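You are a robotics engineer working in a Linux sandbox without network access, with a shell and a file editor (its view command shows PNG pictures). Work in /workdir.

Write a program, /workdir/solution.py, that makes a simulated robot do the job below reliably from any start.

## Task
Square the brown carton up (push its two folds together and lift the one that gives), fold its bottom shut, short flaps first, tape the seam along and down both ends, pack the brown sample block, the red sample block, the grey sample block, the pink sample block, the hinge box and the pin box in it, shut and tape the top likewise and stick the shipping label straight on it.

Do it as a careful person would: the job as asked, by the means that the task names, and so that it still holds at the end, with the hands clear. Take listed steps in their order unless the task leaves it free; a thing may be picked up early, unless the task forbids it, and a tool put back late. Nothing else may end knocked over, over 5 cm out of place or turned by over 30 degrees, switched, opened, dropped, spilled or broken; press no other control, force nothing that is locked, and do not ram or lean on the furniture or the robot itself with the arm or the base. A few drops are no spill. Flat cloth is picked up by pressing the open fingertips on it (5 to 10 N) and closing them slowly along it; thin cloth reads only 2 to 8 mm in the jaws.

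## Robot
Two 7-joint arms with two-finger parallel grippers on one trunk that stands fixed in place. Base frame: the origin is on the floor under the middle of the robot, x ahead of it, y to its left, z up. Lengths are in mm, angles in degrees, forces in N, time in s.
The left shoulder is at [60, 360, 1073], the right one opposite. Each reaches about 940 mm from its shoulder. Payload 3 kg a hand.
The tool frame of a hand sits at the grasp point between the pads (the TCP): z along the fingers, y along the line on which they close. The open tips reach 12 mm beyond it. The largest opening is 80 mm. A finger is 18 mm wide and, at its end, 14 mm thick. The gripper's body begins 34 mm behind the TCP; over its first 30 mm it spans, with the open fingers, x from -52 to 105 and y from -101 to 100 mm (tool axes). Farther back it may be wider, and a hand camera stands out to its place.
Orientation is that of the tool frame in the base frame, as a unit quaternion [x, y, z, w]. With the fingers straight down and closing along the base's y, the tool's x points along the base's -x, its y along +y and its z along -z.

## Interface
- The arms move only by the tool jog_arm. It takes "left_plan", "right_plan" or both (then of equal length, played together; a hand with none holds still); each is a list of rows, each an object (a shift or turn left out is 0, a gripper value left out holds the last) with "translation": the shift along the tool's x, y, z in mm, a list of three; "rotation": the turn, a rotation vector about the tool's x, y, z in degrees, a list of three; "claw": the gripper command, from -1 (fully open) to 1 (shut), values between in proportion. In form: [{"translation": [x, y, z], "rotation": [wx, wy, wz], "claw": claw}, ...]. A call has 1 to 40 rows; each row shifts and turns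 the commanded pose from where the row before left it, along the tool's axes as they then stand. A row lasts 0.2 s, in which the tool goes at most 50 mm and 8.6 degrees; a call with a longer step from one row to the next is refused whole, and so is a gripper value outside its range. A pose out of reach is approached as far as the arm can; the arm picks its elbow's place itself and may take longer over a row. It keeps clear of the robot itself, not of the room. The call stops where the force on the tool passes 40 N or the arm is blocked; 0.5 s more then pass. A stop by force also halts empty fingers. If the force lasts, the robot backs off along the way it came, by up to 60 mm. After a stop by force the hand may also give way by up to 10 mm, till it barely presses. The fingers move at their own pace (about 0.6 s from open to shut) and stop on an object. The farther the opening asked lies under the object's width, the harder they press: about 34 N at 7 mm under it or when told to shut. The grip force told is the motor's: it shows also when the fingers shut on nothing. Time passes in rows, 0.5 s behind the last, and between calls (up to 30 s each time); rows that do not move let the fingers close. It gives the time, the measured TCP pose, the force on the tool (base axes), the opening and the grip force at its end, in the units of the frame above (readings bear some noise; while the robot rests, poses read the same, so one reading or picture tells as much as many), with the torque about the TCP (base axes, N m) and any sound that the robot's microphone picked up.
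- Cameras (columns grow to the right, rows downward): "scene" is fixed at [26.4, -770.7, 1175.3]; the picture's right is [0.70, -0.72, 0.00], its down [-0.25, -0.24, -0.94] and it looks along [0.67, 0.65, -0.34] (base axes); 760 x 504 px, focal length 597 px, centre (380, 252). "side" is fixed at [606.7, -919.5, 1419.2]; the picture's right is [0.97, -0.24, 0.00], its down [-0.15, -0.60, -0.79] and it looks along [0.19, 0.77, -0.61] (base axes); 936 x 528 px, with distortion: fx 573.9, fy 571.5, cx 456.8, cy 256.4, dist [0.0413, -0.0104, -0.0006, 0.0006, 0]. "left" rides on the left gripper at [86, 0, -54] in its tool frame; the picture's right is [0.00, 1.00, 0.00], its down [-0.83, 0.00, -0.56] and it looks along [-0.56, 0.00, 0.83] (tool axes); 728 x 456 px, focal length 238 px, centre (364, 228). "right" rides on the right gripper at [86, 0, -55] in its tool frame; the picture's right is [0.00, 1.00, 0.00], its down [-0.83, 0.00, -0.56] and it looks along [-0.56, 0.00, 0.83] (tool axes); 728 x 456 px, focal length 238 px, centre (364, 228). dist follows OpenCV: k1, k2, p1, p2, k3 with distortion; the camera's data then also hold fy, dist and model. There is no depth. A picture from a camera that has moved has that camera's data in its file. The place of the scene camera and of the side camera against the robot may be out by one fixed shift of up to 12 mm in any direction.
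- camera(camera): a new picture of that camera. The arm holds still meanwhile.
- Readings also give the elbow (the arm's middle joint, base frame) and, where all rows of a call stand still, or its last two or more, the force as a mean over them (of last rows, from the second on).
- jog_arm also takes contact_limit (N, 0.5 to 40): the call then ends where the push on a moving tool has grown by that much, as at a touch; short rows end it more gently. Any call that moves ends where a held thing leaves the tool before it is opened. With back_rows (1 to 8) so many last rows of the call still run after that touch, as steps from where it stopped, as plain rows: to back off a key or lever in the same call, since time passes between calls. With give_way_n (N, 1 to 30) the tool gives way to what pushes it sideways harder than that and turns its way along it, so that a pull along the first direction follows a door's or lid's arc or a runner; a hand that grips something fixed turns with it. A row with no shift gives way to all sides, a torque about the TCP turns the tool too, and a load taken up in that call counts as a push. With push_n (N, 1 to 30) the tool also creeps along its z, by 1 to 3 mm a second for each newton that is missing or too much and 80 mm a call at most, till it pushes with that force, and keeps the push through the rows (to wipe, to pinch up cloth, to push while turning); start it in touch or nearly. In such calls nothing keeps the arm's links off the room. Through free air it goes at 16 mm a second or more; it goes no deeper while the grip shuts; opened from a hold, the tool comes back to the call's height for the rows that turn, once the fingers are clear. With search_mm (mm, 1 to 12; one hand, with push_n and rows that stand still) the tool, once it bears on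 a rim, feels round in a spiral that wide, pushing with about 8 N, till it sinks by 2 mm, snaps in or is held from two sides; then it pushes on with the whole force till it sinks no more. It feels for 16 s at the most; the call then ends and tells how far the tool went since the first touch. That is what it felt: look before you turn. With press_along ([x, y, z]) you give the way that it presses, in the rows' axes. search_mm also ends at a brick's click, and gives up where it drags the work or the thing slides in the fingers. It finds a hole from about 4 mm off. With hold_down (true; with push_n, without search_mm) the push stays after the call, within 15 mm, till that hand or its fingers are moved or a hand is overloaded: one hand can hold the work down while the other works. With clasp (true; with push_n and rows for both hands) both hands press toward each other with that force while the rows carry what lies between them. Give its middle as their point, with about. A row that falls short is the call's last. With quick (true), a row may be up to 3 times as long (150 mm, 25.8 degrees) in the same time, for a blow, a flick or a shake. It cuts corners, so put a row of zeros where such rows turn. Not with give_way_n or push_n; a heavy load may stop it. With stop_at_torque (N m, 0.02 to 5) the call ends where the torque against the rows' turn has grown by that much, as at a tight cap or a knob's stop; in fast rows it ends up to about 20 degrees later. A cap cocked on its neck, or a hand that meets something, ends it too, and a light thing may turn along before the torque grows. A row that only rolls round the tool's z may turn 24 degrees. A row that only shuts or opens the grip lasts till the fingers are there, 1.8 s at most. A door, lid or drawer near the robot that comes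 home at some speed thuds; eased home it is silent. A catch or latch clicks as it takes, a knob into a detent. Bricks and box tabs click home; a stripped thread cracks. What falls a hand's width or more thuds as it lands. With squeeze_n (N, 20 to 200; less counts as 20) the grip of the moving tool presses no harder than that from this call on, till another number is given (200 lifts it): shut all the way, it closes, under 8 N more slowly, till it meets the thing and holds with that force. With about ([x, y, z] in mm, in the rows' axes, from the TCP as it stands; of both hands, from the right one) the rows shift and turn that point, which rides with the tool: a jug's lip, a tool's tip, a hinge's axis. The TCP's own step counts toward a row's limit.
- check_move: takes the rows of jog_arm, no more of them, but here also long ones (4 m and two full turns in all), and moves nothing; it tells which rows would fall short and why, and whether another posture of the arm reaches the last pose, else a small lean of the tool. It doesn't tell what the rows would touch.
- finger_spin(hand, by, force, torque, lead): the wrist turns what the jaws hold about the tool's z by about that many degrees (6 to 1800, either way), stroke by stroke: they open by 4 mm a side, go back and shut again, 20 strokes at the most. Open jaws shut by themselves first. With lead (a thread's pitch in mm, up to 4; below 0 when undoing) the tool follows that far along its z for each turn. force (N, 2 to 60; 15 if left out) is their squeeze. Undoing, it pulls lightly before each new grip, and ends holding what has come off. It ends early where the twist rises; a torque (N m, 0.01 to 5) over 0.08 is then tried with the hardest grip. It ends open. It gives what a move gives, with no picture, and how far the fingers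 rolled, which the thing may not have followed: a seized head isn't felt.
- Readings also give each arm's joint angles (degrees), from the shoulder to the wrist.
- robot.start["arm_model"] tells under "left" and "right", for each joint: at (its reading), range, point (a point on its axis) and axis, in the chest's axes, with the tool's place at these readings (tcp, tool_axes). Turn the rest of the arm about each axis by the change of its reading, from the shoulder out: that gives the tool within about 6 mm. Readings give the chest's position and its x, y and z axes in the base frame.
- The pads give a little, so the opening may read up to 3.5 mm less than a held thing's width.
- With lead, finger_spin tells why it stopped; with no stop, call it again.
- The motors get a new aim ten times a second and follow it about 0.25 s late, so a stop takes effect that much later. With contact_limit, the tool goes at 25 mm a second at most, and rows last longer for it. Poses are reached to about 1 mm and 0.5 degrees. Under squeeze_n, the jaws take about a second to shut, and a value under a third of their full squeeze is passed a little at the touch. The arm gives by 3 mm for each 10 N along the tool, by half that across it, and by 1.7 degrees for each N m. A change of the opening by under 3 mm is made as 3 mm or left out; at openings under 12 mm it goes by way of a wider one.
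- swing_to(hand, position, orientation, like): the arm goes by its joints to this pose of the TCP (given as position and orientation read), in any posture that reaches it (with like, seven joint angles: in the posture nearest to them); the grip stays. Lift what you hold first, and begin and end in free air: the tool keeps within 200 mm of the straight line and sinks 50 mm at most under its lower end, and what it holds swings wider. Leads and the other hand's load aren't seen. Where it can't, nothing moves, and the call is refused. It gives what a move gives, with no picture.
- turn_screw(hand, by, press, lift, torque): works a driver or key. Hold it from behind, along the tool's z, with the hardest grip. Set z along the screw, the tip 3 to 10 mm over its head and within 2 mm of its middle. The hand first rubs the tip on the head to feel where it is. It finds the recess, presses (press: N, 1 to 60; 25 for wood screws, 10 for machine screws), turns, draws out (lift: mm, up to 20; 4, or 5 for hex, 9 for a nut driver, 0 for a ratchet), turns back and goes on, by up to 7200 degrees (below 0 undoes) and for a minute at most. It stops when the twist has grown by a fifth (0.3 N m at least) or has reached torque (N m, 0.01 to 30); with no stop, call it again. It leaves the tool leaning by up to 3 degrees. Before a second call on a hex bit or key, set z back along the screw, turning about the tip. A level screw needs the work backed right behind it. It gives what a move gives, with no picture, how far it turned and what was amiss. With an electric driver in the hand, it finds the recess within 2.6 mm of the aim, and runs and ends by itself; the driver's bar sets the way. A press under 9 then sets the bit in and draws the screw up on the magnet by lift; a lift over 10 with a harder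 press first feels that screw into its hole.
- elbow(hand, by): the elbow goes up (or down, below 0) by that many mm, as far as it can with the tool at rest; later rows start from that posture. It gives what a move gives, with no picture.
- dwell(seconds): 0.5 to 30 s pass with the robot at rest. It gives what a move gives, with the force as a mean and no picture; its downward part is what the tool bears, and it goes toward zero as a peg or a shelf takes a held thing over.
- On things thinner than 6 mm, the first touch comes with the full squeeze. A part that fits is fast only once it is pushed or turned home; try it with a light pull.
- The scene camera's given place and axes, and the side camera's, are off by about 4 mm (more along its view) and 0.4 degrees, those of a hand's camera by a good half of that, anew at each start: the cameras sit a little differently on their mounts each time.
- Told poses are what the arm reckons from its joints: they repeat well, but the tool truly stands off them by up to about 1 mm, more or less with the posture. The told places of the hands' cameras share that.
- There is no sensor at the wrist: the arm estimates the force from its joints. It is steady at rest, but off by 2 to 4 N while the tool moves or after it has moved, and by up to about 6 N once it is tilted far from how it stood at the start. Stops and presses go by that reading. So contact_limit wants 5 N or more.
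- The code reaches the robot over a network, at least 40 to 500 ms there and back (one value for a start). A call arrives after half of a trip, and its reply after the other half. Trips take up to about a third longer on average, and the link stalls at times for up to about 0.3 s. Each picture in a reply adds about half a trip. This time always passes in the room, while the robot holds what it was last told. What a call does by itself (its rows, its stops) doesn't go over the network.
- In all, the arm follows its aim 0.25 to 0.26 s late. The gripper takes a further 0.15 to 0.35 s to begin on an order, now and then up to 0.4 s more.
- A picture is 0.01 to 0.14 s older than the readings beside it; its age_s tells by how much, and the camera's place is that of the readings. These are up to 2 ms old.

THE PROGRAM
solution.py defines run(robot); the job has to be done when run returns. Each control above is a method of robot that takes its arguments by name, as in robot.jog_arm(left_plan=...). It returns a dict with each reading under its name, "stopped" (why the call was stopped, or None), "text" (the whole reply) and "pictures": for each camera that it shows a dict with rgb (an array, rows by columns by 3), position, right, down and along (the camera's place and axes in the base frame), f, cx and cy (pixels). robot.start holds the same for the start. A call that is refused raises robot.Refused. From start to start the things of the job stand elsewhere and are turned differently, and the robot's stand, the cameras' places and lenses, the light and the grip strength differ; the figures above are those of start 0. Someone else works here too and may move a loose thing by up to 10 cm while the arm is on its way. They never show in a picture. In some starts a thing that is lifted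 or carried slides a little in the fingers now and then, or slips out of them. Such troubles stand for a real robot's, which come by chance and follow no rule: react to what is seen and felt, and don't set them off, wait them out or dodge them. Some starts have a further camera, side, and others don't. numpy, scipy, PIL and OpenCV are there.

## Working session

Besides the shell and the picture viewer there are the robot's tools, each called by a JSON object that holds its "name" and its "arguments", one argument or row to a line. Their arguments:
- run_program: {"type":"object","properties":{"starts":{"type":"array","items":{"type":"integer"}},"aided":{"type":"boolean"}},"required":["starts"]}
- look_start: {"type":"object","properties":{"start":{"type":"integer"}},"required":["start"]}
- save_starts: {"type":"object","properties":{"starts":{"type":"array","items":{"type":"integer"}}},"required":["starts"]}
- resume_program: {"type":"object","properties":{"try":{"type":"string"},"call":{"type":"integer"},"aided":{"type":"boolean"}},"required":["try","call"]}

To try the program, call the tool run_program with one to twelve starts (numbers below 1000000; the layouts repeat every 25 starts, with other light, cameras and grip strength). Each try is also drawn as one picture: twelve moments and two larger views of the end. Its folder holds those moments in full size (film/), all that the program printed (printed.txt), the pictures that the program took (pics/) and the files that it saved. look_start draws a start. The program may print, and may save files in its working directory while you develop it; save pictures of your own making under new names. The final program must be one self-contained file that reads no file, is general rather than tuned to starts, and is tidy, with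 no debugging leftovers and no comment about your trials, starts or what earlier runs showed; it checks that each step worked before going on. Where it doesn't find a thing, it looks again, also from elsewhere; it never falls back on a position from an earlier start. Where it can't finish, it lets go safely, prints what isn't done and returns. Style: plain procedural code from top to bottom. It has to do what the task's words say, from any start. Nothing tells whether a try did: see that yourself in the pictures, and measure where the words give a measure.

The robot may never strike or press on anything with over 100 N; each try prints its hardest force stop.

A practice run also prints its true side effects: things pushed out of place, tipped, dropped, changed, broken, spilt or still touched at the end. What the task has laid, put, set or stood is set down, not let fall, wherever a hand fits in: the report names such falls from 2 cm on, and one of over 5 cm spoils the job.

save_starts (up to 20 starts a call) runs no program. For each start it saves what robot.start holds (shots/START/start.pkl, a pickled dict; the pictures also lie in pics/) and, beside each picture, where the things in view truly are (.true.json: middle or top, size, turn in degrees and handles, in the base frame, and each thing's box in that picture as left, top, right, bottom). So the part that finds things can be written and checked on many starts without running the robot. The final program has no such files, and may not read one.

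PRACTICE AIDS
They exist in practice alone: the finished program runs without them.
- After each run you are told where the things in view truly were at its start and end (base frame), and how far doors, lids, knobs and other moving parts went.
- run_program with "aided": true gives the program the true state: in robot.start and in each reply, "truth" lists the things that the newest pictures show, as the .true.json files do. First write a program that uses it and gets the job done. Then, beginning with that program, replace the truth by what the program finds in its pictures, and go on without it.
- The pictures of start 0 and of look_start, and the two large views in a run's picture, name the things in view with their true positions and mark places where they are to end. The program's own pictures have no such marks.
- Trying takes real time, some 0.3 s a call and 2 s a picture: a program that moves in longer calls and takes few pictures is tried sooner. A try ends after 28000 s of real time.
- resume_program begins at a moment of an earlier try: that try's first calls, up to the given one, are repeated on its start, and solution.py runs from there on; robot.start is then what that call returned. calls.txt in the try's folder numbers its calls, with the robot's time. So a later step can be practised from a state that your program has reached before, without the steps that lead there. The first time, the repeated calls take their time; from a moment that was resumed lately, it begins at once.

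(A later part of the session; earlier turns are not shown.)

{"name": "run_program", "arguments": {
  "starts": [315,316,317,318,319,320,321,322,323,324]
}}

```text
start 315: the program ran to its end; ended at 1150 s after 536 calls; force stops 1, the hardest at 40 N; side effects: none; picture: runs/116_start315/film.png
truly, at the start (base frame, mm): brown carton middle [706.0, -183.0, 742.0], turned -99.0 degrees; sample block middle [595.0, 101.0, 751.0], turned 25.0 degrees; brown carton inside top [662.0, -176.0, 828.0], turned -99.0 degrees; sample block middle [585.0, 231.0, 751.0], turned 93.0 degrees; sample block middle [670.0, 16.0, 751.0], turned 174.0 degrees; sample block middle [697.0, 108.0, 751.0], turned 116.0 degrees; hinge box middle [784.0, 63.0, 756.0], turned 92.0 degrees; pin box middle [712.0, 266.0, 756.0], turned -9.0 degrees; shipping label middle [891.0, 45.0, 815.0], turned -60.0 degrees; brown carton back bottom flap middle [586.0, -336.0, 752.0], turned to 0.0 degrees (shut 90.0, open 0.0); brown carton front bottom flap middle [613.0, -168.0, 742.0], turned to 0.0 degrees (shut 90.0, open 0.0); brown carton left bottom flap middle [622.0, -134.0, 749.0], turned to 0.0 degrees (shut 90.0, open 0.0); brown carton right bottom flap middle [585.0, -371.0, 745.0], turned to -0.0 degrees (shut 90.0, open 0.0); brown carton back wall middle [679.0, -351.0, 752.0], turned to 178.0 degrees (shut 90.0, open 0.0); brown carton left wall middle [711.0, -148.0, 749.0], turned to 2.0 degrees (shut 90.0, open 0.0); brown carton right wall middle [673.0, -386.0, 745.0], turned to 2.0 degrees (shut 90.0, open 0.0)
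truly, at the end (base frame, mm): brown carton middle [690.0, -260.0, 792.0], turned -52.0 degrees; sample block middle [655.0, -290.0, 754.0], turned 37.0 degrees; brown carton inside top [621.0, -313.0, 748.0], turned -52.0 degrees; sample block middle [589.0, -342.0, 755.0], turned 38.0 degrees; sample block middle [656.0, -290.0, 776.0], turned -143.0 degrees; sample block middle [588.0, -342.0, 777.0], turned 38.0 degrees; hinge box middle [655.0, -290.0, 803.0], turned -143.0 degrees; pin box middle [589.0, -341.0, 804.0], turned 38.0 degrees; shipping label middle [593.0, -343.0, 845.0], turned -142.0 degrees; red tape gun middle [846.0, -590.0, 769.0], turned 0.0 degrees; brown carton right wall middle [698.0, -412.0, 792.0], turned to 87.8 degrees (shut 90.0, open 0.0); brown carton right top flap middle [670.0, -379.0, 838.0], turned to 91.4 degrees (shut 90.0, open 0.0); brown carton left top flap middle [576.0, -252.0, 838.0], turned to 91.2 degrees (shut 90.0, open 0.0); brown carton front top flap middle [656.0, -286.0, 843.0], turned to 90.2 degrees (shut 90.0, open 0.0); brown carton left wall middle [549.0, -219.0, 792.0], turned to 87.8 degrees (shut 90.0, open 0.0); brown carton right bottom flap middle [670.0, -379.0, 745.0], turned to 89.7 degrees (shut 90.0, open 0.0)
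truly, parts that move: brown carton back bottom flap turns from 90 (shut) to 0 (open) degrees: 0 at the start, -2.7 to 90.4 on the way, 90 at the end; brown carton front bottom flap turns from 90 (shut) to 0 (open) degrees: 0 at the start, 0 to 90.3 on the way, 90 at the end; brown carton left bottom flap turns from 90 (shut) to 0 (open) degrees: 0 at the start, -0.2 to 172 on the way, 89.7 at the end; brown carton right bottom flap turns from 90 (shut) to 0 (open) degrees: -0 at the start, -0.1 to 172 on the way, 89.7 at the end; brown carton back wall turns from 90 (shut) to 0 (open) degrees: 178 at the start, 85.3 to 178 on the way, 92.2 at the end; brown carton left wall turns from 90 (shut) to 0 (open) degrees: 2 at the start, 2 to 94.7 on the way, 87.8 at the end; brown carton right wall turns from 90 (shut) to 0 (open) degrees: 2 at the start, 2 to 94.7 on the way, 87.8 at the end; brown carton back top flap turns from 90 (shut) to 0 (open) degrees: 0 at the start, 0 to 90.3 on the way, 90.2 at the end
The carton is packed, taped and labelled.

start 316: the program ran to its end; ended at 1189 s after 598 calls; force stops 0; side effects: none; picture: runs/116_start316/film.png
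truly, at the start (base frame, mm): brown carton middle [735.0, -105.0, 742.0], turned -90.0 degrees; sample block middle [676.0, 275.0, 751.0], turned 176.0 degrees; brown carton inside top [690.0, -105.0, 828.0], turned -90.0 degrees; sample block middle [597.0, 145.0, 751.0], turned 132.0 degrees; sample block middle [681.0, 95.0, 751.0], turned -93.0 degrees; sample block middle [814.0, 250.0, 751.0], turned 127.0 degrees; hinge box middle [761.0, 95.0, 756.0], turned -88.0 degrees; pin box middle [591.0, 282.0, 756.0], turned 88.0 degrees; shipping label middle [865.0, 125.0, 815.0], turned -90.0 degrees; brown carton back bottom flap middle [641.0, -275.0, 752.0], turned to 0.0 degrees (shut 90.0, open 0.0); brown carton front bottom flap middle [641.0, -105.0, 742.0], turned to 0.0 degrees (shut 90.0, open 0.0); brown carton right bottom flap middle [645.0, -310.0, 745.0], turned to -0.0 degrees (shut 90.0, open 0.0); brown carton left bottom flap middle [645.0, -70.0, 749.0], turned to 0.0 degrees (shut 90.0, open 0.0); brown carton back wall middle [735.0, -275.0, 752.0], turned to 178.0 degrees (shut 90.0, open 0.0); brown carton right wall middle [735.0, -311.0, 745.0], turned to 2.0 degrees (shut 90.0, open 0.0); brown carton left wall middle [735.0, -70.0, 749.0], turned to 2.0 degrees (shut 90.0, open 0.0)
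truly, at the end (base frame, mm): brown carton middle [695.0, -263.0, 792.0], turned -55.0 degrees; sample block middle [661.0, -292.0, 754.0], turned 36.0 degrees; brown carton inside top [625.0, -313.0, 748.0], turned -55.0 degrees; sample block middle [593.0, -341.0, 754.0], turned -144.0 degrees; sample block middle [663.0, -291.0, 776.0], turned -145.0 degrees; sample block middle [593.0, -341.0, 776.0], turned 36.0 degrees; hinge box middle [662.0, -293.0, 803.0], turned -145.0 degrees; pin box middle [593.0, -341.0, 803.0], turned -145.0 degrees; shipping label middle [598.0, -345.0, 845.0], turned -145.0 degrees; red tape gun middle [731.0, -527.0, 769.0], turned 10.0 degrees; brown carton right wall middle [697.0, -415.0, 792.0], turned to 87.9 degrees (shut 90.0, open 0.0); brown carton right top flap middle [671.0, -381.0, 838.0], turned to 91.1 degrees (shut 90.0, open 0.0); brown carton back top flap middle [593.0, -343.0, 843.0], turned to 90.2 degrees (shut 90.0, open 0.0); brown carton right bottom flap middle [671.0, -381.0, 745.0], turned to 89.7 degrees (shut 90.0, open 0.0); brown carton back wall middle [557.0, -368.0, 792.0], turned to 92.1 degrees (shut 90.0, open 0.0); brown carton left top flap middle [582.0, -251.0, 839.0], turned to 90.8 degrees (shut 90.0, open 0.0)
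truly, parts that move: brown carton back bottom flap turns from 90 (shut) to 0 (open) degrees: 0 at the start, -2.6 to 90.3 on the way, 90 at the end; brown carton front bottom flap turns from 90 (shut) to 0 (open) degrees: 0 at the start, 0 to 90.3 on the way, 90 at the end; brown carton right bottom flap turns from 90 (shut) to 0 (open) degrees: -0 at the start, -0.1 to 172 on the way, 89.7 at the end; brown carton left bottom flap turns from 90 (shut) to 0 (open) degrees: 0 at the start, 0 to 172 on the way, 89.7 at the end; brown carton back wall turns from 90 (shut) to 0 (open) degrees: 178 at the start, 85.3 to 178 on the way, 92.1 at the end; brown carton right wall turns from 90 (shut) to 0 (open) degrees: 2 at the start, 2 to 94.7 on the way, 87.9 at the end; brown carton left wall turns from 90 (shut) to 0 (open) degrees: 2 at the start, 2 to 94.7 on the way, 87.9 at the end; brown carton left top flap turns from 90 (shut) to 0 (open) degrees: 0 at the start, -1 to 172 on the way, 90.8 at the end
tape_seam: the gun has slipped out of the fingers
The carton is packed, taped and labelled.

start 317: the program ran to its end; ended at 1102 s after 488 calls; force stops 0; side effects: none; picture: runs/116_start317/film.png
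truly, at the start (base frame, mm): brown carton middle [721.0, -156.0, 742.0], turned -99.0 degrees; sample block middle [654.0, 56.0, 751.0], turned -95.0 degrees; brown carton inside top [677.0, -149.0, 828.0], turned -99.0 degrees; sample block middle [614.0, 287.0, 751.0], turned -131.0 degrees; sample block middle [771.0, 45.0, 751.0], turned 140.0 degrees; sample block middle [676.0, 171.0, 751.0], turned -158.0 degrees; hinge box middle [781.0, 240.0, 756.0], turned 17.0 degrees; pin box middle [765.0, 149.0, 756.0], turned -95.0 degrees; shipping label middle [898.0, 123.0, 815.0], turned -83.0 degrees; brown carton left bottom flap middle [638.0, -106.0, 749.0], turned to 0.0 degrees (shut 90.0, open 0.0); brown carton front bottom flap middle [628.0, -140.0, 742.0], turned to 0.0 degrees (shut 90.0, open 0.0); brown carton back bottom flap middle [600.0, -308.0, 752.0], turned to 0.0 degrees (shut 90.0, open 0.0); brown carton right bottom flap middle [598.0, -343.0, 745.0], turned to -0.0 degrees (shut 90.0, open 0.0); brown carton left wall middle [726.0, -121.0, 749.0], turned to 2.0 degrees (shut 90.0, open 0.0); brown carton back wall middle [693.0, -324.0, 752.0], turned to 178.0 degrees (shut 90.0, open 0.0); brown carton right wall middle [687.0, -358.0, 745.0], turned to 2.0 degrees (shut 90.0, open 0.0)
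truly, at the end (base frame, mm): brown carton middle [695.0, -262.0, 792.0], turned -54.0 degrees; sample block middle [661.0, -291.0, 754.0], turned 35.0 degrees; brown carton inside top [625.0, -313.0, 748.0], turned -54.0 degrees; sample block middle [592.0, -341.0, 755.0], turned -144.0 degrees; sample block middle [662.0, -290.0, 776.0], turned -145.0 degrees; sample block middle [592.0, -340.0, 776.0], turned 36.0 degrees; hinge box middle [660.0, -290.0, 803.0], turned 36.0 degrees; pin box middle [592.0, -340.0, 803.0], turned -144.0 degrees; shipping label middle [596.0, -344.0, 845.0], turned -144.0 degrees; red tape gun middle [739.0, -594.0, 769.0], turned 0.0 degrees; brown carton right wall middle [699.0, -414.0, 792.0], turned to 87.8 degrees (shut 90.0, open 0.0); brown carton right top flap middle [672.0, -380.0, 838.0], turned to 91.8 degrees (shut 90.0, open 0.0); brown carton left top flap middle [582.0, -251.0, 838.0], turned to 91.6 degrees (shut 90.0, open 0.0); brown carton right bottom flap middle [672.0, -380.0, 745.0], turned to 89.7 degrees (shut 90.0, open 0.0); brown carton back top flap middle [594.0, -344.0, 843.0], turned to 90.2 degrees (shut 90.0, open 0.0); brown carton back wall middle [559.0, -370.0, 792.0], turned to 92.2 degrees (shut 90.0, open 0.0)
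truly, parts that move: brown carton left bottom flap turns from 90 (shut) to 0 (open) degrees: 0 at the start, 0 to 172 on the way, 89.7 at the end; brown carton front bottom flap turns from 90 (shut) to 0 (open) degrees: 0 at the start, 0 to 90.3 on the way, 90 at the end; brown carton back bottom flap turns from 90 (shut) to 0 (open) degrees: 0 at the start, -2.7 to 90.4 on the way, 90 at the end; brown carton right bottom flap turns from 90 (shut) to 0 (open) degrees: -0 at the start, -0.3 to 172 on the way, 89.7 at the end; brown carton left wall turns from 90 (shut) to 0 (open) degrees: 2 at the start, 2 to 94.6 on the way, 87.8 at the end; brown carton back wall turns from 90 (shut) to 0 (open) degrees: 178 at the start, 85.4 to 178 on the way, 92.2 at the end; brown carton right wall turns from 90 (shut) to 0 (open) degrees: 2 at the start, 2 to 94.6 on the way, 87.8 at the end; brown carton right top flap turns from 90 (shut) to 0 (open) degrees: -0 at the start, -0.1 to 172 on the way, 91.8 at the end
The carton is packed, taped and labelled.

start 318: the program ran to its end; ended at 1246 s after 585 calls; force stops 2, the hardest at 48 N; side effects: none; picture: runs/116_start318/film.png
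truly, at the start (base frame, mm): brown carton middle [744.0, -165.0, 742.0], turned -92.0 degrees; sample block middle [599.0, 34.0, 751.0], turned -75.0 degrees; brown carton inside top [700.0, -163.0, 828.0], turned -92.0 degrees; sample block middle [757.0, 30.0, 751.0], turned -109.0 degrees; sample block middle [674.0, 39.0, 751.0], turned 93.0 degrees; sample block middle [602.0, 126.0, 751.0], turned -92.0 degrees; hinge box middle [759.0, 138.0, 756.0], turned 56.0 degrees; pin box middle [710.0, 271.0, 756.0], turned -36.0 degrees; shipping label middle [885.0, 75.0, 815.0], turned -56.0 degrees; brown carton back bottom flap middle [644.0, -331.0, 752.0], turned to 0.0 degrees (shut 90.0, open 0.0); brown carton front bottom flap middle [651.0, -161.0, 742.0], turned to 0.0 degrees (shut 90.0, open 0.0); brown carton left bottom flap middle [656.0, -126.0, 749.0], turned to 0.0 degrees (shut 90.0, open 0.0); brown carton right bottom flap middle [646.0, -366.0, 745.0], turned to -0.0 degrees (shut 90.0, open 0.0); brown carton back wall middle [737.0, -334.0, 752.0], turned to 178.0 degrees (shut 90.0, open 0.0); brown carton left wall middle [746.0, -130.0, 749.0], turned to 2.0 degrees (shut 90.0, open 0.0); brown carton right wall middle [736.0, -370.0, 745.0], turned to 2.0 degrees (shut 90.0, open 0.0)
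truly, at the end (base frame, mm): brown carton middle [693.0, -263.0, 792.0], turned -54.0 degrees; sample block middle [657.0, -291.0, 754.0], turned 35.0 degrees; brown carton inside top [622.0, -314.0, 748.0], turned -54.0 degrees; sample block middle [588.0, -340.0, 755.0], turned 35.0 degrees; sample block middle [658.0, -291.0, 776.0], turned -145.0 degrees; sample block middle [588.0, -341.0, 776.0], turned 35.0 degrees; hinge box middle [657.0, -291.0, 803.0], turned 35.0 degrees; pin box middle [589.0, -341.0, 803.0], turned 35.0 degrees; shipping label middle [594.0, -345.0, 845.0], turned -144.0 degrees; red tape gun middle [777.0, -552.0, 769.0], turned -5.0 degrees; brown carton right wall middle [695.0, -416.0, 792.0], turned to 87.7 degrees (shut 90.0, open 0.0); brown carton right top flap middle [669.0, -382.0, 838.0], turned to 91.4 degrees (shut 90.0, open 0.0); brown carton right bottom flap middle [669.0, -382.0, 745.0], turned to 89.7 degrees (shut 90.0, open 0.0); brown carton back top flap middle [591.0, -345.0, 843.0], turned to 90.2 degrees (shut 90.0, open 0.0); brown carton left top flap middle [579.0, -252.0, 838.0], turned to 91.5 degrees (shut 90.0, open 0.0); brown carton back wall middle [556.0, -370.0, 792.0], turned to 92.3 degrees (shut 90.0, open 0.0)
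truly, parts that move: brown carton back bottom flap turns from 90 (shut) to 0 (open) degrees: 0 at the start, -2.6 to 90.4 on the way, 90 at the end; brown carton front bottom flap turns from 90 (shut) to 0 (open) degrees: 0 at the start, 0 to 90.3 on the way, 90 at the end; brown carton left bottom flap turns from 90 (shut) to 0 (open) degrees: 0 at the start, -0.1 to 172 on the way, 89.7 at the end; brown carton right bottom flap turns from 90 (shut) to 0 (open) degrees: -0 at the start, -0.6 to 172 on the way, 89.7 at the end; brown carton back wall turns from 90 (shut) to 0 (open) degrees: 178 at the start, 84.9 to 178 on the way, 92.3 at the end; brown carton left wall turns from 90 (shut) to 0 (open) degrees: 2 at the start, 2 to 95.1 on the way, 87.7 at the end; brown carton right wall turns from 90 (shut) to 0 (open) degrees: 2 at the start, 2 to 95.1 on the way, 87.7 at the end; brown carton right top flap turns from 90 (shut) to 0 (open) degrees: -0 at the start, -0.1 to 172 on the way, 91.4 at the end
tape_seam: the gun has slipped out of the fingers
tape_seam: stopped in row 4 (right hand): the force on the tool passed its limit at 45 N (the readings are from after the stop); the commanded pose is now the measured one
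putting the gun down: stopped in row 4 (right hand): the force on the tool passed its limit at 48 N (the readings are from after the stop); the commanded pose is now the measured one
The carton is packed, taped and labelled.

start 319: the program ran to its end; ended at 988 s after 498 calls; force stops 0; side effects: none; picture: runs/116_start319/film.png
truly, at the start (base frame, mm): brown carton middle [735.0, -205.0, 742.0], turned -90.0 degrees; sample block middle [676.0, 193.0, 751.0], turned 142.0 degrees; brown carton inside top [690.0, -205.0, 828.0], turned -90.0 degrees; sample block middle [601.0, 100.0, 751.0], turned -92.0 degrees; sample block middle [671.0, -40.0, 751.0], turned 82.0 degrees; sample block middle [681.0, 100.0, 751.0], turned -88.0 degrees; hinge box middle [752.0, -21.0, 756.0], turned 2.0 degrees; pin box middle [775.0, 76.0, 756.0], turned 134.0 degrees; shipping label middle [865.0, 25.0, 815.0], turned -90.0 degrees; brown carton back bottom flap middle [641.0, -375.0, 752.0], turned to 0.0 degrees (shut 90.0, open 0.0); brown carton right bottom flap middle [645.0, -410.0, 745.0], turned to -0.0 degrees (shut 90.0, open 0.0); brown carton front bottom flap middle [641.0, -205.0, 742.0], turned to 0.0 degrees (shut 90.0, open 0.0); brown carton back wall middle [735.0, -375.0, 752.0], turned to 178.0 degrees (shut 90.0, open 0.0); brown carton left bottom flap middle [645.0, -170.0, 749.0], turned to 0.0 degrees (shut 90.0, open 0.0); brown carton right wall middle [735.0, -411.0, 745.0], turned to 2.0 degrees (shut 90.0, open 0.0); brown carton left wall middle [735.0, -170.0, 749.0], turned to 2.0 degrees (shut 90.0, open 0.0)
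truly, at the end (base frame, mm): brown carton middle [694.0, -263.0, 792.0], turned -54.0 degrees; sample block middle [659.0, -292.0, 754.0], turned -144.0 degrees; brown carton inside top [624.0, -314.0, 748.0], turned -54.0 degrees; sample block middle [590.0, -340.0, 754.0], turned 36.0 degrees; sample block middle [659.0, -292.0, 776.0], turned 36.0 degrees; sample block middle [588.0, -338.0, 776.0], turned -144.0 degrees; hinge box middle [658.0, -291.0, 803.0], turned -144.0 degrees; pin box middle [591.0, -341.0, 803.0], turned 35.0 degrees; shipping label middle [595.0, -347.0, 845.0], turned -145.0 degrees; red tape gun middle [730.0, -630.0, 769.0], turned 10.0 degrees; brown carton left top flap middle [581.0, -252.0, 839.0], turned to 90.5 degrees (shut 90.0, open 0.0); brown carton right wall middle [697.0, -416.0, 792.0], turned to 87.8 degrees (shut 90.0, open 0.0); brown carton right top flap middle [671.0, -381.0, 839.0], turned to 90.7 degrees (shut 90.0, open 0.0); brown carton front top flap middle [659.0, -289.0, 843.0], turned to 90.2 degrees (shut 90.0, open 0.0); brown carton left wall middle [554.0, -218.0, 792.0], turned to 87.8 degrees (shut 90.0, open 0.0); brown carton right bottom flap middle [671.0, -381.0, 745.0], turned to 89.7 degrees (shut 90.0, open 0.0)
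truly, parts that move: brown carton back bottom flap turns from 90 (shut) to 0 (open) degrees: 0 at the start, -2.7 to 90.3 on the way, 90 at the end; brown carton right bottom flap turns from 90 (shut) to 0 (open) degrees: -0 at the start, -0 to 172 on the way, 89.7 at the end; brown carton front bottom flap turns from 90 (shut) to 0 (open) degrees: 0 at the start, 0 to 90.3 on the way, 90 at the end; brown carton back wall turns from 90 (shut) to 0 (open) degrees: 178 at the start, 85.3 to 178 on the way, 92.2 at the end; brown carton left bottom flap turns from 90 (shut) to 0 (open) degrees: 0 at the start, 0 to 172 on the way, 89.7 at the end; brown carton right wall turns from 90 (shut) to 0 (open) degrees: 2 at the start, 2 to 94.7 on the way, 87.8 at the end; brown carton left wall turns from 90 (shut) to 0 (open) degrees: 2 at the start, 2 to 94.7 on the way, 87.8 at the end; brown carton back top flap turns from 90 (shut) to 0 (open) degrees: 0 at the start, 0 to 90.3 on the way, 90.2 at the end
The carton is packed, taped and labelled.

start 320: the program ran to its end; ended at 1170 s after 481 calls; force stops 0; side effects: none; picture: runs/116_start320/film.png
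truly, at the start (base frame, mm): brown carton middle [735.0, -155.0, 742.0], turned -90.0 degrees; sample block middle [601.0, 45.0, 751.0], turned -87.0 degrees; brown carton inside top [690.0, -155.0, 828.0], turned -90.0 degrees; sample block middle [579.0, 230.0, 751.0], turned -178.0 degrees; sample block middle [772.0, 46.0, 751.0], turned -28.0 degrees; sample block middle [707.0, 159.0, 751.0], turned -133.0 degrees; hinge box middle [583.0, 132.0, 756.0], turned 24.0 degrees; pin box middle [816.0, 215.0, 756.0], turned -18.0 degrees; shipping label middle [865.0, 75.0, 815.0], turned -90.0 degrees; brown carton left bottom flap middle [645.0, -120.0, 749.0], turned to 0.0 degrees (shut 90.0, open 0.0); brown carton front bottom flap middle [641.0, -155.0, 742.0], turned to 0.0 degrees (shut 90.0, open 0.0); brown carton left wall middle [735.0, -120.0, 749.0], turned to 2.0 degrees (shut 90.0, open 0.0); brown carton back bottom flap middle [641.0, -325.0, 752.0], turned to 0.0 degrees (shut 90.0, open 0.0); brown carton right bottom flap middle [645.0, -360.0, 745.0], turned to -0.0 degrees (shut 90.0, open 0.0); brown carton back wall middle [735.0, -325.0, 752.0], turned to 178.0 degrees (shut 90.0, open 0.0); brown carton left top flap middle [825.0, -120.0, 749.0], turned to 0.0 degrees (shut 90.0, open 0.0)
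truly, at the end (base frame, mm): brown carton middle [694.0, -262.0, 792.0], turned -53.0 degrees; sample block middle [659.0, -289.0, 754.0], turned 37.0 degrees; brown carton inside top [624.0, -314.0, 748.0], turned -53.0 degrees; sample block middle [588.0, -341.0, 755.0], turned 36.0 degrees; sample block middle [659.0, -289.0, 776.0], turned 36.0 degrees; sample block middle [588.0, -342.0, 776.0], turned 37.0 degrees; hinge box middle [657.0, -290.0, 803.0], turned 36.0 degrees; pin box middle [588.0, -341.0, 803.0], turned 36.0 degrees; shipping label middle [594.0, -341.0, 845.0], turned -144.0 degrees; red tape gun middle [733.0, -577.0, 769.0], turned 11.0 degrees; brown carton right wall middle [698.0, -414.0, 792.0], turned to 87.8 degrees (shut 90.0, open 0.0); brown carton right top flap middle [672.0, -380.0, 837.0], turned to 92.4 degrees (shut 90.0, open 0.0); brown carton left top flap middle [580.0, -252.0, 838.0], turned to 91.9 degrees (shut 90.0, open 0.0); brown carton back top flap middle [593.0, -345.0, 843.0], turned to 90.2 degrees (shut 90.0, open 0.0); brown carton back wall middle [558.0, -370.0, 792.0], turned to 92.2 degrees (shut 90.0, open 0.0); brown carton front top flap middle [659.0, -288.0, 843.0], turned to 90.2 degrees (shut 90.0, open 0.0)
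truly, parts that move: brown carton left bottom flap turns from 90 (shut) to 0 (open) degrees: 0 at the start, -0.5 to 172 on the way, 89.7 at the end; brown carton front bottom flap turns from 90 (shut) to 0 (open) degrees: 0 at the start, 0 to 90.3 on the way, 90 at the end; brown carton left wall turns from 90 (shut) to 0 (open) degrees: 2 at the start, 2 to 95.4 on the way, 87.8 at the end; brown carton back bottom flap turns from 90 (shut) to 0 (open) degrees: 0 at the start, -2.8 to 90.4 on the way, 90 at the end; brown carton right bottom flap turns from 90 (shut) to 0 (open) degrees: -0 at the start, -0.3 to 172 on the way, 89.7 at the end; brown carton back wall turns from 90 (shut) to 0 (open) degrees: 178 at the start, 84.6 to 178 on the way, 92.2 at the end; brown carton left top flap turns from 90 (shut) to 0 (open) degrees: 0 at the start, -0.6 to 172 on the way, 91.9 at the end; brown carton right wall turns from 90 (shut) to 0 (open) degrees: 2 at the start, 2 to 95.4 on the way, 87.8 at the end
The carton is packed, taped and labelled.

start 321: the program ran to its end; ended at 1289 s after 605 calls; force stops 0; side effects: none; picture: runs/116_start321/film.png
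truly, at the start (base frame, mm): brown carton middle [735.0, -155.0, 742.0], turned -90.0 degrees; sample block middle [768.0, 137.0, 751.0], turned 20.0 degrees; brown carton inside top [690.0, -155.0, 828.0], turned -90.0 degrees; sample block middle [657.0, 216.0, 751.0], turned 173.0 degrees; sample block middle [681.0, 45.0, 751.0], turned -93.0 degrees; sample block middle [782.0, 247.0, 751.0], turned 161.0 degrees; hinge box middle [761.0, 45.0, 756.0], turned -88.0 degrees; pin box middle [878.0, 185.0, 756.0], turned 31.0 degrees; shipping label middle [865.0, 75.0, 815.0], turned -90.0 degrees; brown carton back bottom flap middle [641.0, -325.0, 752.0], turned to 0.0 degrees (shut 90.0, open 0.0); brown carton right bottom flap middle [645.0, -360.0, 745.0], turned to -0.0 degrees (shut 90.0, open 0.0); brown carton back wall middle [735.0, -325.0, 752.0], turned to 178.0 degrees (shut 90.0, open 0.0); brown carton front bottom flap middle [641.0, -155.0, 742.0], turned to 0.0 degrees (shut 90.0, open 0.0); brown carton left bottom flap middle [645.0, -120.0, 749.0], turned to 0.0 degrees (shut 90.0, open 0.0); brown carton right wall middle [735.0, -361.0, 745.0], turned to 2.0 degrees (shut 90.0, open 0.0); brown carton left wall middle [735.0, -120.0, 749.0], turned to 2.0 degrees (shut 90.0, open 0.0)
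truly, at the end (base frame, mm): brown carton middle [693.0, -262.0, 792.0], turned -55.0 degrees; sample block middle [657.0, -290.0, 754.0], turned 36.0 degrees; brown carton inside top [623.0, -313.0, 748.0], turned -55.0 degrees; sample block middle [589.0, -338.0, 754.0], turned 36.0 degrees; sample block middle [659.0, -289.0, 776.0], turned 35.0 degrees; sample block middle [589.0, -340.0, 776.0], turned -144.0 degrees; hinge box middle [658.0, -289.0, 803.0], turned -145.0 degrees; pin box middle [590.0, -339.0, 803.0], turned 37.0 degrees; shipping label middle [596.0, -345.0, 845.0], turned -145.0 degrees; red tape gun middle [730.0, -579.0, 769.0], turned 10.0 degrees; brown carton right wall middle [695.0, -415.0, 792.0], turned to 87.7 degrees (shut 90.0, open 0.0); brown carton right top flap middle [669.0, -380.0, 838.0], turned to 91.8 degrees (shut 90.0, open 0.0); brown carton left top flap middle [580.0, -250.0, 838.0], turned to 91.3 degrees (shut 90.0, open 0.0); brown carton right bottom flap middle [669.0, -380.0, 745.0], turned to 89.7 degrees (shut 90.0, open 0.0); brown carton back top flap middle [591.0, -343.0, 843.0], turned to 90.2 degrees (shut 90.0, open 0.0); brown carton back wall middle [556.0, -368.0, 792.0], turned to 92.3 degrees (shut 90.0, open 0.0)
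truly, parts that move: brown carton back bottom flap turns from 90 (shut) to 0 (open) degrees: 0 at the start, -2.6 to 90.3 on the way, 90 at the end; brown carton right bottom flap turns from 90 (shut) to 0 (open) degrees: -0 at the start, -0 to 172 on the way, 89.7 at the end; brown carton back wall turns from 90 (shut) to 0 (open) degrees: 178 at the start, 84.9 to 178 on the way, 92.3 at the end; brown carton front bottom flap turns from 90 (shut) to 0 (open) degrees: 0 at the start, 0 to 90.3 on the way, 90 at the end; brown carton left bottom flap turns from 90 (shut) to 0 (open) degrees: 0 at the start, 0 to 172 on the way, 89.7 at the end; brown carton right wall turns from 90 (shut) to 0 (open) degrees: 2 at the start, 2 to 95.1 on the way, 87.7 at the end; brown carton left wall turns from 90 (shut) to 0 (open) degrees: 2 at the start, 2 to 95.1 on the way, 87.7 at the end; brown carton right top flap turns from 90 (shut) to 0 (open) degrees: -0 at the start, -0.3 to 172 on the way, 91.8 at the end
The carton is packed, taped and labelled.

start 322: the program ran to its end; ended at 1204 s after 600 calls; force stops 2, the hardest at 40 N; side effects: none; picture: runs/116_start322/film.png
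truly, at the start (base frame, mm): brown carton middle [735.0, -205.0, 742.0], turned -90.0 degrees; sample block middle [580.0, -14.0, 751.0], turned 14.0 degrees; brown carton inside top [690.0, -205.0, 828.0], turned -90.0 degrees; sample block middle [579.0, 80.0, 751.0], turned -1.0 degrees; sample block middle [672.0, 195.0, 751.0], turned 164.0 degrees; sample block middle [775.0, 88.0, 751.0], turned -119.0 degrees; hinge box middle [761.0, -5.0, 756.0], turned -88.0 degrees; pin box middle [696.0, -14.0, 756.0], turned -80.0 degrees; shipping label middle [865.0, 25.0, 815.0], turned -90.0 degrees; brown carton front bottom flap middle [641.0, -205.0, 742.0], turned to 0.0 degrees (shut 90.0, open 0.0); brown carton left bottom flap middle [645.0, -170.0, 749.0], turned to 0.0 degrees (shut 90.0, open 0.0); brown carton back bottom flap middle [641.0, -375.0, 752.0], turned to 0.0 degrees (shut 90.0, open 0.0); brown carton right bottom flap middle [645.0, -410.0, 745.0], turned to -0.0 degrees (shut 90.0, open 0.0); brown carton left wall middle [735.0, -170.0, 749.0], turned to 2.0 degrees (shut 90.0, open 0.0); label feeder middle [891.0, 25.0, 777.0], turned -90.0 degrees; brown carton back wall middle [735.0, -375.0, 752.0], turned to 178.0 degrees (shut 90.0, open 0.0)
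truly, at the end (base frame, mm): brown carton middle [694.0, -263.0, 792.0], turned -55.0 degrees; brown carton inside top [623.0, -313.0, 748.0], turned -55.0 degrees; sample block middle [658.0, -290.0, 776.0], turned 34.0 degrees; sample block middle [588.0, -340.0, 777.0], turned -144.0 degrees; hinge box middle [658.0, -291.0, 803.0], turned -145.0 degrees; pin box middle [590.0, -338.0, 803.0], turned 35.0 degrees; shipping label middle [594.0, -343.0, 845.0], turned -145.0 degrees; red tape gun middle [729.0, -628.0, 769.0], turned 11.0 degrees; brown carton left top flap middle [581.0, -251.0, 838.0], turned to 91.4 degrees (shut 90.0, open 0.0); brown carton right wall middle [695.0, -416.0, 792.0], turned to 87.7 degrees (shut 90.0, open 0.0); brown carton right top flap middle [669.0, -381.0, 838.0], turned to 91.2 degrees (shut 90.0, open 0.0); brown carton left wall middle [555.0, -216.0, 792.0], turned to 87.7 degrees (shut 90.0, open 0.0); brown carton front top flap middle [659.0, -288.0, 843.0], turned to 90.2 degrees (shut 90.0, open 0.0); brown carton right bottom flap middle [669.0, -381.0, 745.0], turned to 89.7 degrees (shut 90.0, open 0.0); brown carton back top flap middle [591.0, -344.0, 843.0], turned to 90.2 degrees (shut 90.0, open 0.0); brown carton back wall middle [556.0, -368.0, 792.0], turned to 92.3 degrees (shut 90.0, open 0.0)
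truly, parts that move: brown carton front bottom flap turns from 90 (shut) to 0 (open) degrees: 0 at the start, 0 to 90.3 on the way, 90 at the end; brown carton left bottom flap turns from 90 (shut) to 0 (open) degrees: 0 at the start, -0.7 to 172 on the way, 89.7 at the end; brown carton back bottom flap turns from 90 (shut) to 0 (open) degrees: 0 at the start, -2.9 to 90.3 on the way, 90 at the end; brown carton right bottom flap turns from 90 (shut) to 0 (open) degrees: -0 at the start, -0.9 to 172 on the way, 89.7 at the end; brown carton left wall turns from 90 (shut) to 0 (open) degrees: 2 at the start, 2 to 95.5 on the way, 87.7 at the end; brown carton back wall turns from 90 (shut) to 0 (open) degrees: 178 at the start, 84.5 to 178 on the way, 92.3 at the end; brown carton right wall turns from 90 (shut) to 0 (open) degrees: 2 at the start, 2 to 95.5 on the way, 87.7 at the end; brown carton back top flap turns from 90 (shut) to 0 (open) degrees: 0 at the start, 0 to 90.3 on the way, 90.2 at the end
The carton is packed, taped and labelled.

start 323: the program ran to its end; ended at 1069 s after 534 calls; force stops 0; side effects: none; picture: runs/116_start323/film.png
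truly, at the start (base frame, mm): brown carton middle [765.0, -216.0, 742.0], turned -90.0 degrees; sample block middle [649.0, 92.0, 751.0], turned -85.0 degrees; brown carton inside top [720.0, -216.0, 828.0], turned -90.0 degrees; sample block middle [725.0, 97.0, 751.0], turned -74.0 degrees; sample block middle [736.0, 212.0, 751.0], turned 95.0 degrees; sample block middle [723.0, -18.0, 751.0], turned 82.0 degrees; hinge box middle [631.0, 192.0, 756.0], turned 66.0 degrees; pin box middle [851.0, 167.0, 756.0], turned 33.0 degrees; shipping label middle [806.0, 10.0, 815.0], turned -90.0 degrees; brown carton front bottom flap middle [671.0, -216.0, 742.0], turned to 0.0 degrees (shut 90.0, open 0.0); brown carton left bottom flap middle [675.0, -181.0, 749.0], turned to 0.0 degrees (shut 90.0, open 0.0); brown carton back bottom flap middle [670.0, -386.0, 752.0], turned to 0.0 degrees (shut 90.0, open 0.0); brown carton right bottom flap middle [674.0, -421.0, 745.0], turned to -0.0 degrees (shut 90.0, open 0.0); brown carton left wall middle [765.0, -181.0, 749.0], turned to 2.0 degrees (shut 90.0, open 0.0); brown carton back wall middle [764.0, -386.0, 752.0], turned to 178.0 degrees (shut 90.0, open 0.0); brown carton right wall middle [764.0, -421.0, 745.0], turned to 2.0 degrees (shut 90.0, open 0.0)
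truly, at the end (base frame, mm): brown carton middle [695.0, -267.0, 792.0], turned -55.0 degrees; sample block middle [660.0, -294.0, 754.0], turned 34.0 degrees; brown carton inside top [624.0, -316.0, 748.0], turned -55.0 degrees; sample block middle [589.0, -342.0, 755.0], turned -146.0 degrees; sample block middle [661.0, -292.0, 776.0], turned 34.0 degrees; sample block middle [590.0, -343.0, 776.0], turned -145.0 degrees; hinge box middle [660.0, -294.0, 803.0], turned 35.0 degrees; pin box middle [590.0, -342.0, 803.0], turned 34.0 degrees; shipping label middle [591.0, -341.0, 845.0], turned -145.0 degrees; red tape gun middle [752.0, -618.0, 769.0], turned 23.0 degrees; brown carton left top flap middle [582.0, -254.0, 839.0], turned to 90.6 degrees (shut 90.0, open 0.0); brown carton right wall middle [695.0, -419.0, 792.0], turned to 87.7 degrees (shut 90.0, open 0.0); brown carton right top flap middle [669.0, -384.0, 839.0], turned to 90.8 degrees (shut 90.0, open 0.0); brown carton left wall middle [556.0, -219.0, 792.0], turned to 87.7 degrees (shut 90.0, open 0.0); brown carton front top flap middle [659.0, -291.0, 843.0], turned to 90.2 degrees (shut 90.0, open 0.0); brown carton right bottom flap middle [669.0, -384.0, 745.0], turned to 89.7 degrees (shut 90.0, open 0.0)
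truly, parts that move: brown carton front bottom flap turns from 90 (shut) to 0 (open) degrees: 0 at the start, 0 to 90.3 on the way, 90 at the end; brown carton left bottom flap turns from 90 (shut) to 0 (open) degrees: 0 at the start, 0 to 172 on the way, 89.7 at the end; brown carton back bottom flap turns from 90 (shut) to 0 (open) degrees: 0 at the start, -2.6 to 90.4 on the way, 90 at the end; brown carton right bottom flap turns from 90 (shut) to 0 (open) degrees: -0 at the start, -0.5 to 172 on the way, 89.7 at the end; brown carton left wall turns from 90 (shut) to 0 (open) degrees: 2 at the start, 2 to 94.7 on the way, 87.7 at the end; brown carton back wall turns from 90 (shut) to 0 (open) degrees: 178 at the start, 85.3 to 178 on the way, 92.3 at the end; brown carton right wall turns from 90 (shut) to 0 (open) degrees: 2 at the start, 2 to 94.7 on the way, 87.7 at the end; brown carton right top flap turns from 90 (shut) to 0 (open) degrees: -0 at the start, -0.1 to 172 on the way, 90.8 at the end
The carton is packed, taped and labelled.

start 324: the program ran to its end; ended at 983 s after 480 calls; force stops 0; side effects: none; picture: runs/116_start324/film.png
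truly, at the start (base frame, mm): brown carton middle [735.0, -155.0, 742.0], turned -90.0 degrees; sample block middle [564.0, -53.0, 751.0], turned 89.0 degrees; brown carton inside top [690.0, -155.0, 828.0], turned -90.0 degrees; sample block middle [597.0, 240.0, 751.0], turned -170.0 degrees; sample block middle [666.0, 52.0, 751.0], turned 93.0 degrees; sample block middle [681.0, 150.0, 751.0], turned -88.0 degrees; hinge box middle [720.0, 232.0, 756.0], turned -173.0 degrees; pin box middle [773.0, 26.0, 756.0], turned -157.0 degrees; shipping label middle [865.0, 75.0, 815.0], turned -90.0 degrees; brown carton back bottom flap middle [641.0, -325.0, 752.0], turned to 0.0 degrees (shut 90.0, open 0.0); brown carton front bottom flap middle [641.0, -155.0, 742.0], turned to 0.0 degrees (shut 90.0, open 0.0); brown carton left bottom flap middle [645.0, -120.0, 749.0], turned to 0.0 degrees (shut 90.0, open 0.0); brown carton right bottom flap middle [645.0, -360.0, 745.0], turned to -0.0 degrees (shut 90.0, open 0.0); brown carton back wall middle [735.0, -325.0, 752.0], turned to 178.0 degrees (shut 90.0, open 0.0); brown carton left wall middle [735.0, -120.0, 749.0], turned to 2.0 degrees (shut 90.0, open 0.0); brown carton right wall middle [735.0, -361.0, 745.0], turned to 2.0 degrees (shut 90.0, open 0.0)
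truly, at the end (base frame, mm): brown carton middle [695.0, -263.0, 792.0], turned -54.0 degrees; sample block middle [661.0, -289.0, 754.0], turned -144.0 degrees; brown carton inside top [624.0, -314.0, 748.0], turned -54.0 degrees; sample block middle [590.0, -342.0, 755.0], turned 36.0 degrees; sample block middle [661.0, -290.0, 776.0], turned -144.0 degrees; sample block middle [590.0, -342.0, 776.0], turned 36.0 degrees; hinge box middle [660.0, -291.0, 803.0], turned -144.0 degrees; pin box middle [590.0, -341.0, 803.0], turned 35.0 degrees; shipping label middle [594.0, -343.0, 845.0], turned -145.0 degrees; red tape gun middle [734.0, -576.0, 769.0], turned 10.0 degrees; brown carton right wall middle [697.0, -416.0, 792.0], turned to 87.8 degrees (shut 90.0, open 0.0); brown carton right top flap middle [671.0, -382.0, 839.0], turned to 90.5 degrees (shut 90.0, open 0.0); brown carton left top flap middle [581.0, -252.0, 838.0], turned to 91.0 degrees (shut 90.0, open 0.0); brown carton right bottom flap middle [671.0, -382.0, 745.0], turned to 89.7 degrees (shut 90.0, open 0.0); brown carton back top flap middle [593.0, -345.0, 843.0], turned to 90.2 degrees (shut 90.0, open 0.0); brown carton back wall middle [558.0, -370.0, 792.0], turned to 92.2 degrees (shut 90.0, open 0.0)
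truly, parts that move: brown carton back bottom flap turns from 90 (shut) to 0 (open) degrees: 0 at the start, -2.7 to 90.3 on the way, 90 at the end; brown carton front bottom flap turns from 90 (shut) to 0 (open) degrees: 0 at the start, 0 to 90.3 on the way, 90 at the end; brown carton left bottom flap turns from 90 (shut) to 0 (open) degrees: 0 at the start, -0.1 to 172 on the way, 89.7 at the end; brown carton right bottom flap turns from 90 (shut) to 0 (open) degrees: -0 at the start, -0.6 to 172 on the way, 89.7 at the end; brown carton back wall turns from 90 (shut) to 0 (open) degrees: 178 at the start, 84.5 to 178 on the way, 92.2 at the end; brown carton left wall turns from 90 (shut) to 0 (open) degrees: 2 at the start, 2 to 95.5 on the way, 87.8 at the end; brown carton right wall turns from 90 (shut) to 0 (open) degrees: 2 at the start, 2 to 95.5 on the way, 87.8 at the end; brown carton right top flap turns from 90 (shut) to 0 (open) degrees: -0 at the start, -0.1 to 172 on the way, 90.5 at the end
The carton is packed, taped and labelled.
```

```bash
cd /workdir; cat dev/ends.py; python dev/ends.py tmp/a.png runs/116_start315 runs/116_start316 runs/116_start317 runs/116_start318 runs/116_start319; python dev/ends.py tmp/b.png runs/116_start32[0-4]; ls runs/116_start318 runs/116_start318/film
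```

```text
"""ends.py out runs... : close-ups of the finished carton from the program's own last pictures"""
import sys,glob,json,os,cv2,numpy as np
def crop(f,c):
    j=json.load(open(f[:-4]+'.json')); im=cv2.imread(f); r=np.array(c)-j['position']; d=r@j['along']
    if d<150: return None
    u=j['cx']+j['f']*(r@j['right'])/d; v=j['cy']+j['f']*(r@j['down'])/d; h=int(j['f']*165/d)
    if not(h<u<728-h and h*0.6<v<456-h*0.6): return None
    return cv2.resize(cv2.getRectSubPix(im,(2*h,int(1.5*h)),(u,v)),(240,180),interpolation=cv2.INTER_CUBIC)[::-1,::-1] if j['down'][2]>0 else cv2.resize(cv2.getRectSubPix(im,(2*h,int(1.5*h)),(u,v)),(240,180),interpolation=cv2.INTER_CUBIC)
tiles=[]
for run in sys.argv[2:]:
    row=[]
    for hand in ('left','right'):
        for f in sorted(glob.glob(f'{run}/pics/*_{hand}.png'))[::-1][:8]:
            t=crop(f,(626,-316,815))
            if t is not None: row.append(np.ascontiguousarray(t)); cv2.putText(row[-1],run[-3:]+' '+os.path.basename(f)[:5],(3,14),0,0.5,(0,255,255),1); break
        else: row.append(np.zeros((180,240,3),np.uint8))
    tiles.append(np.hstack(row))
while len(tiles)%3: tiles.append(0*tiles[0])
cv2.imwrite(sys.argv[1],np.vstack([np.hstack(tiles[i:i+3]) for i in range(0,len(tiles),3)]))
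runs/116_start318:
calls.txt
film
film.png
pics
printed.txt
solution.py

runs/116_start318/film:
00_0s.png
01_38s.png
02_86s.png
03_136s.png
04_197s.png
05_279s.png
06_428s.png
07_610s.png
08_798s.png
09_934s.png
10_1094s.png
11_1246s.png
```

View /workdir/tmp/a.png

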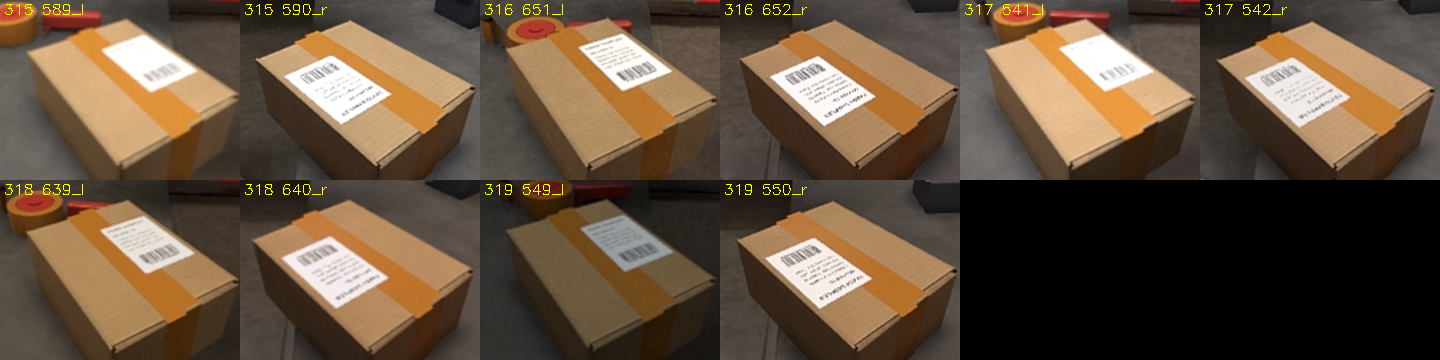

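View /workdir/tmp/b.png

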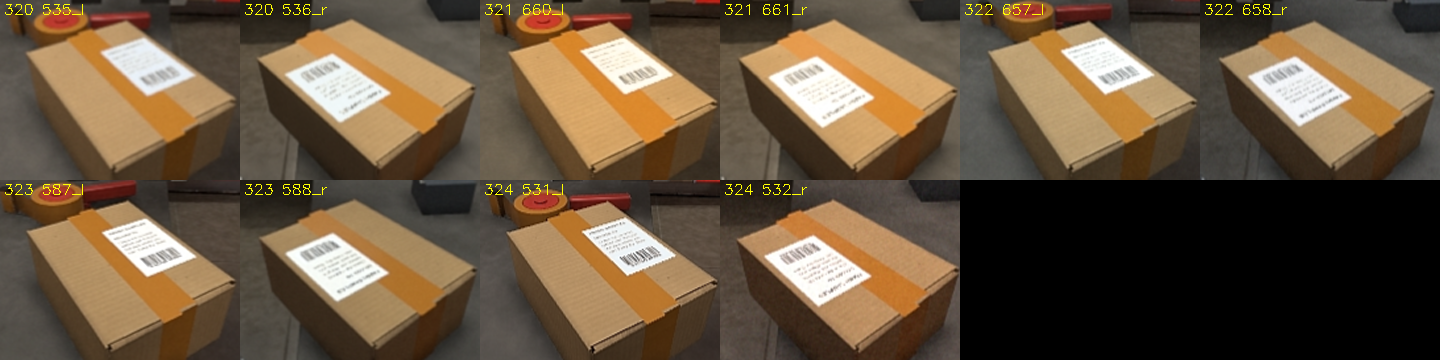

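```bash
cd /workdir && head -3 runs/116_start318/calls.txt | cut -c1-300; for s in 315 316 318 322; do echo == $s; grep -n -i -E "passed its limit|left the|thud|blocked" runs/116_start$s/calls.txt | cut -c1-260; done
```

```text
1 2.5 s jog_arm
2 2.7 s camera
3 3.0 s camera
== 315
== 316
== 318
== 322
```

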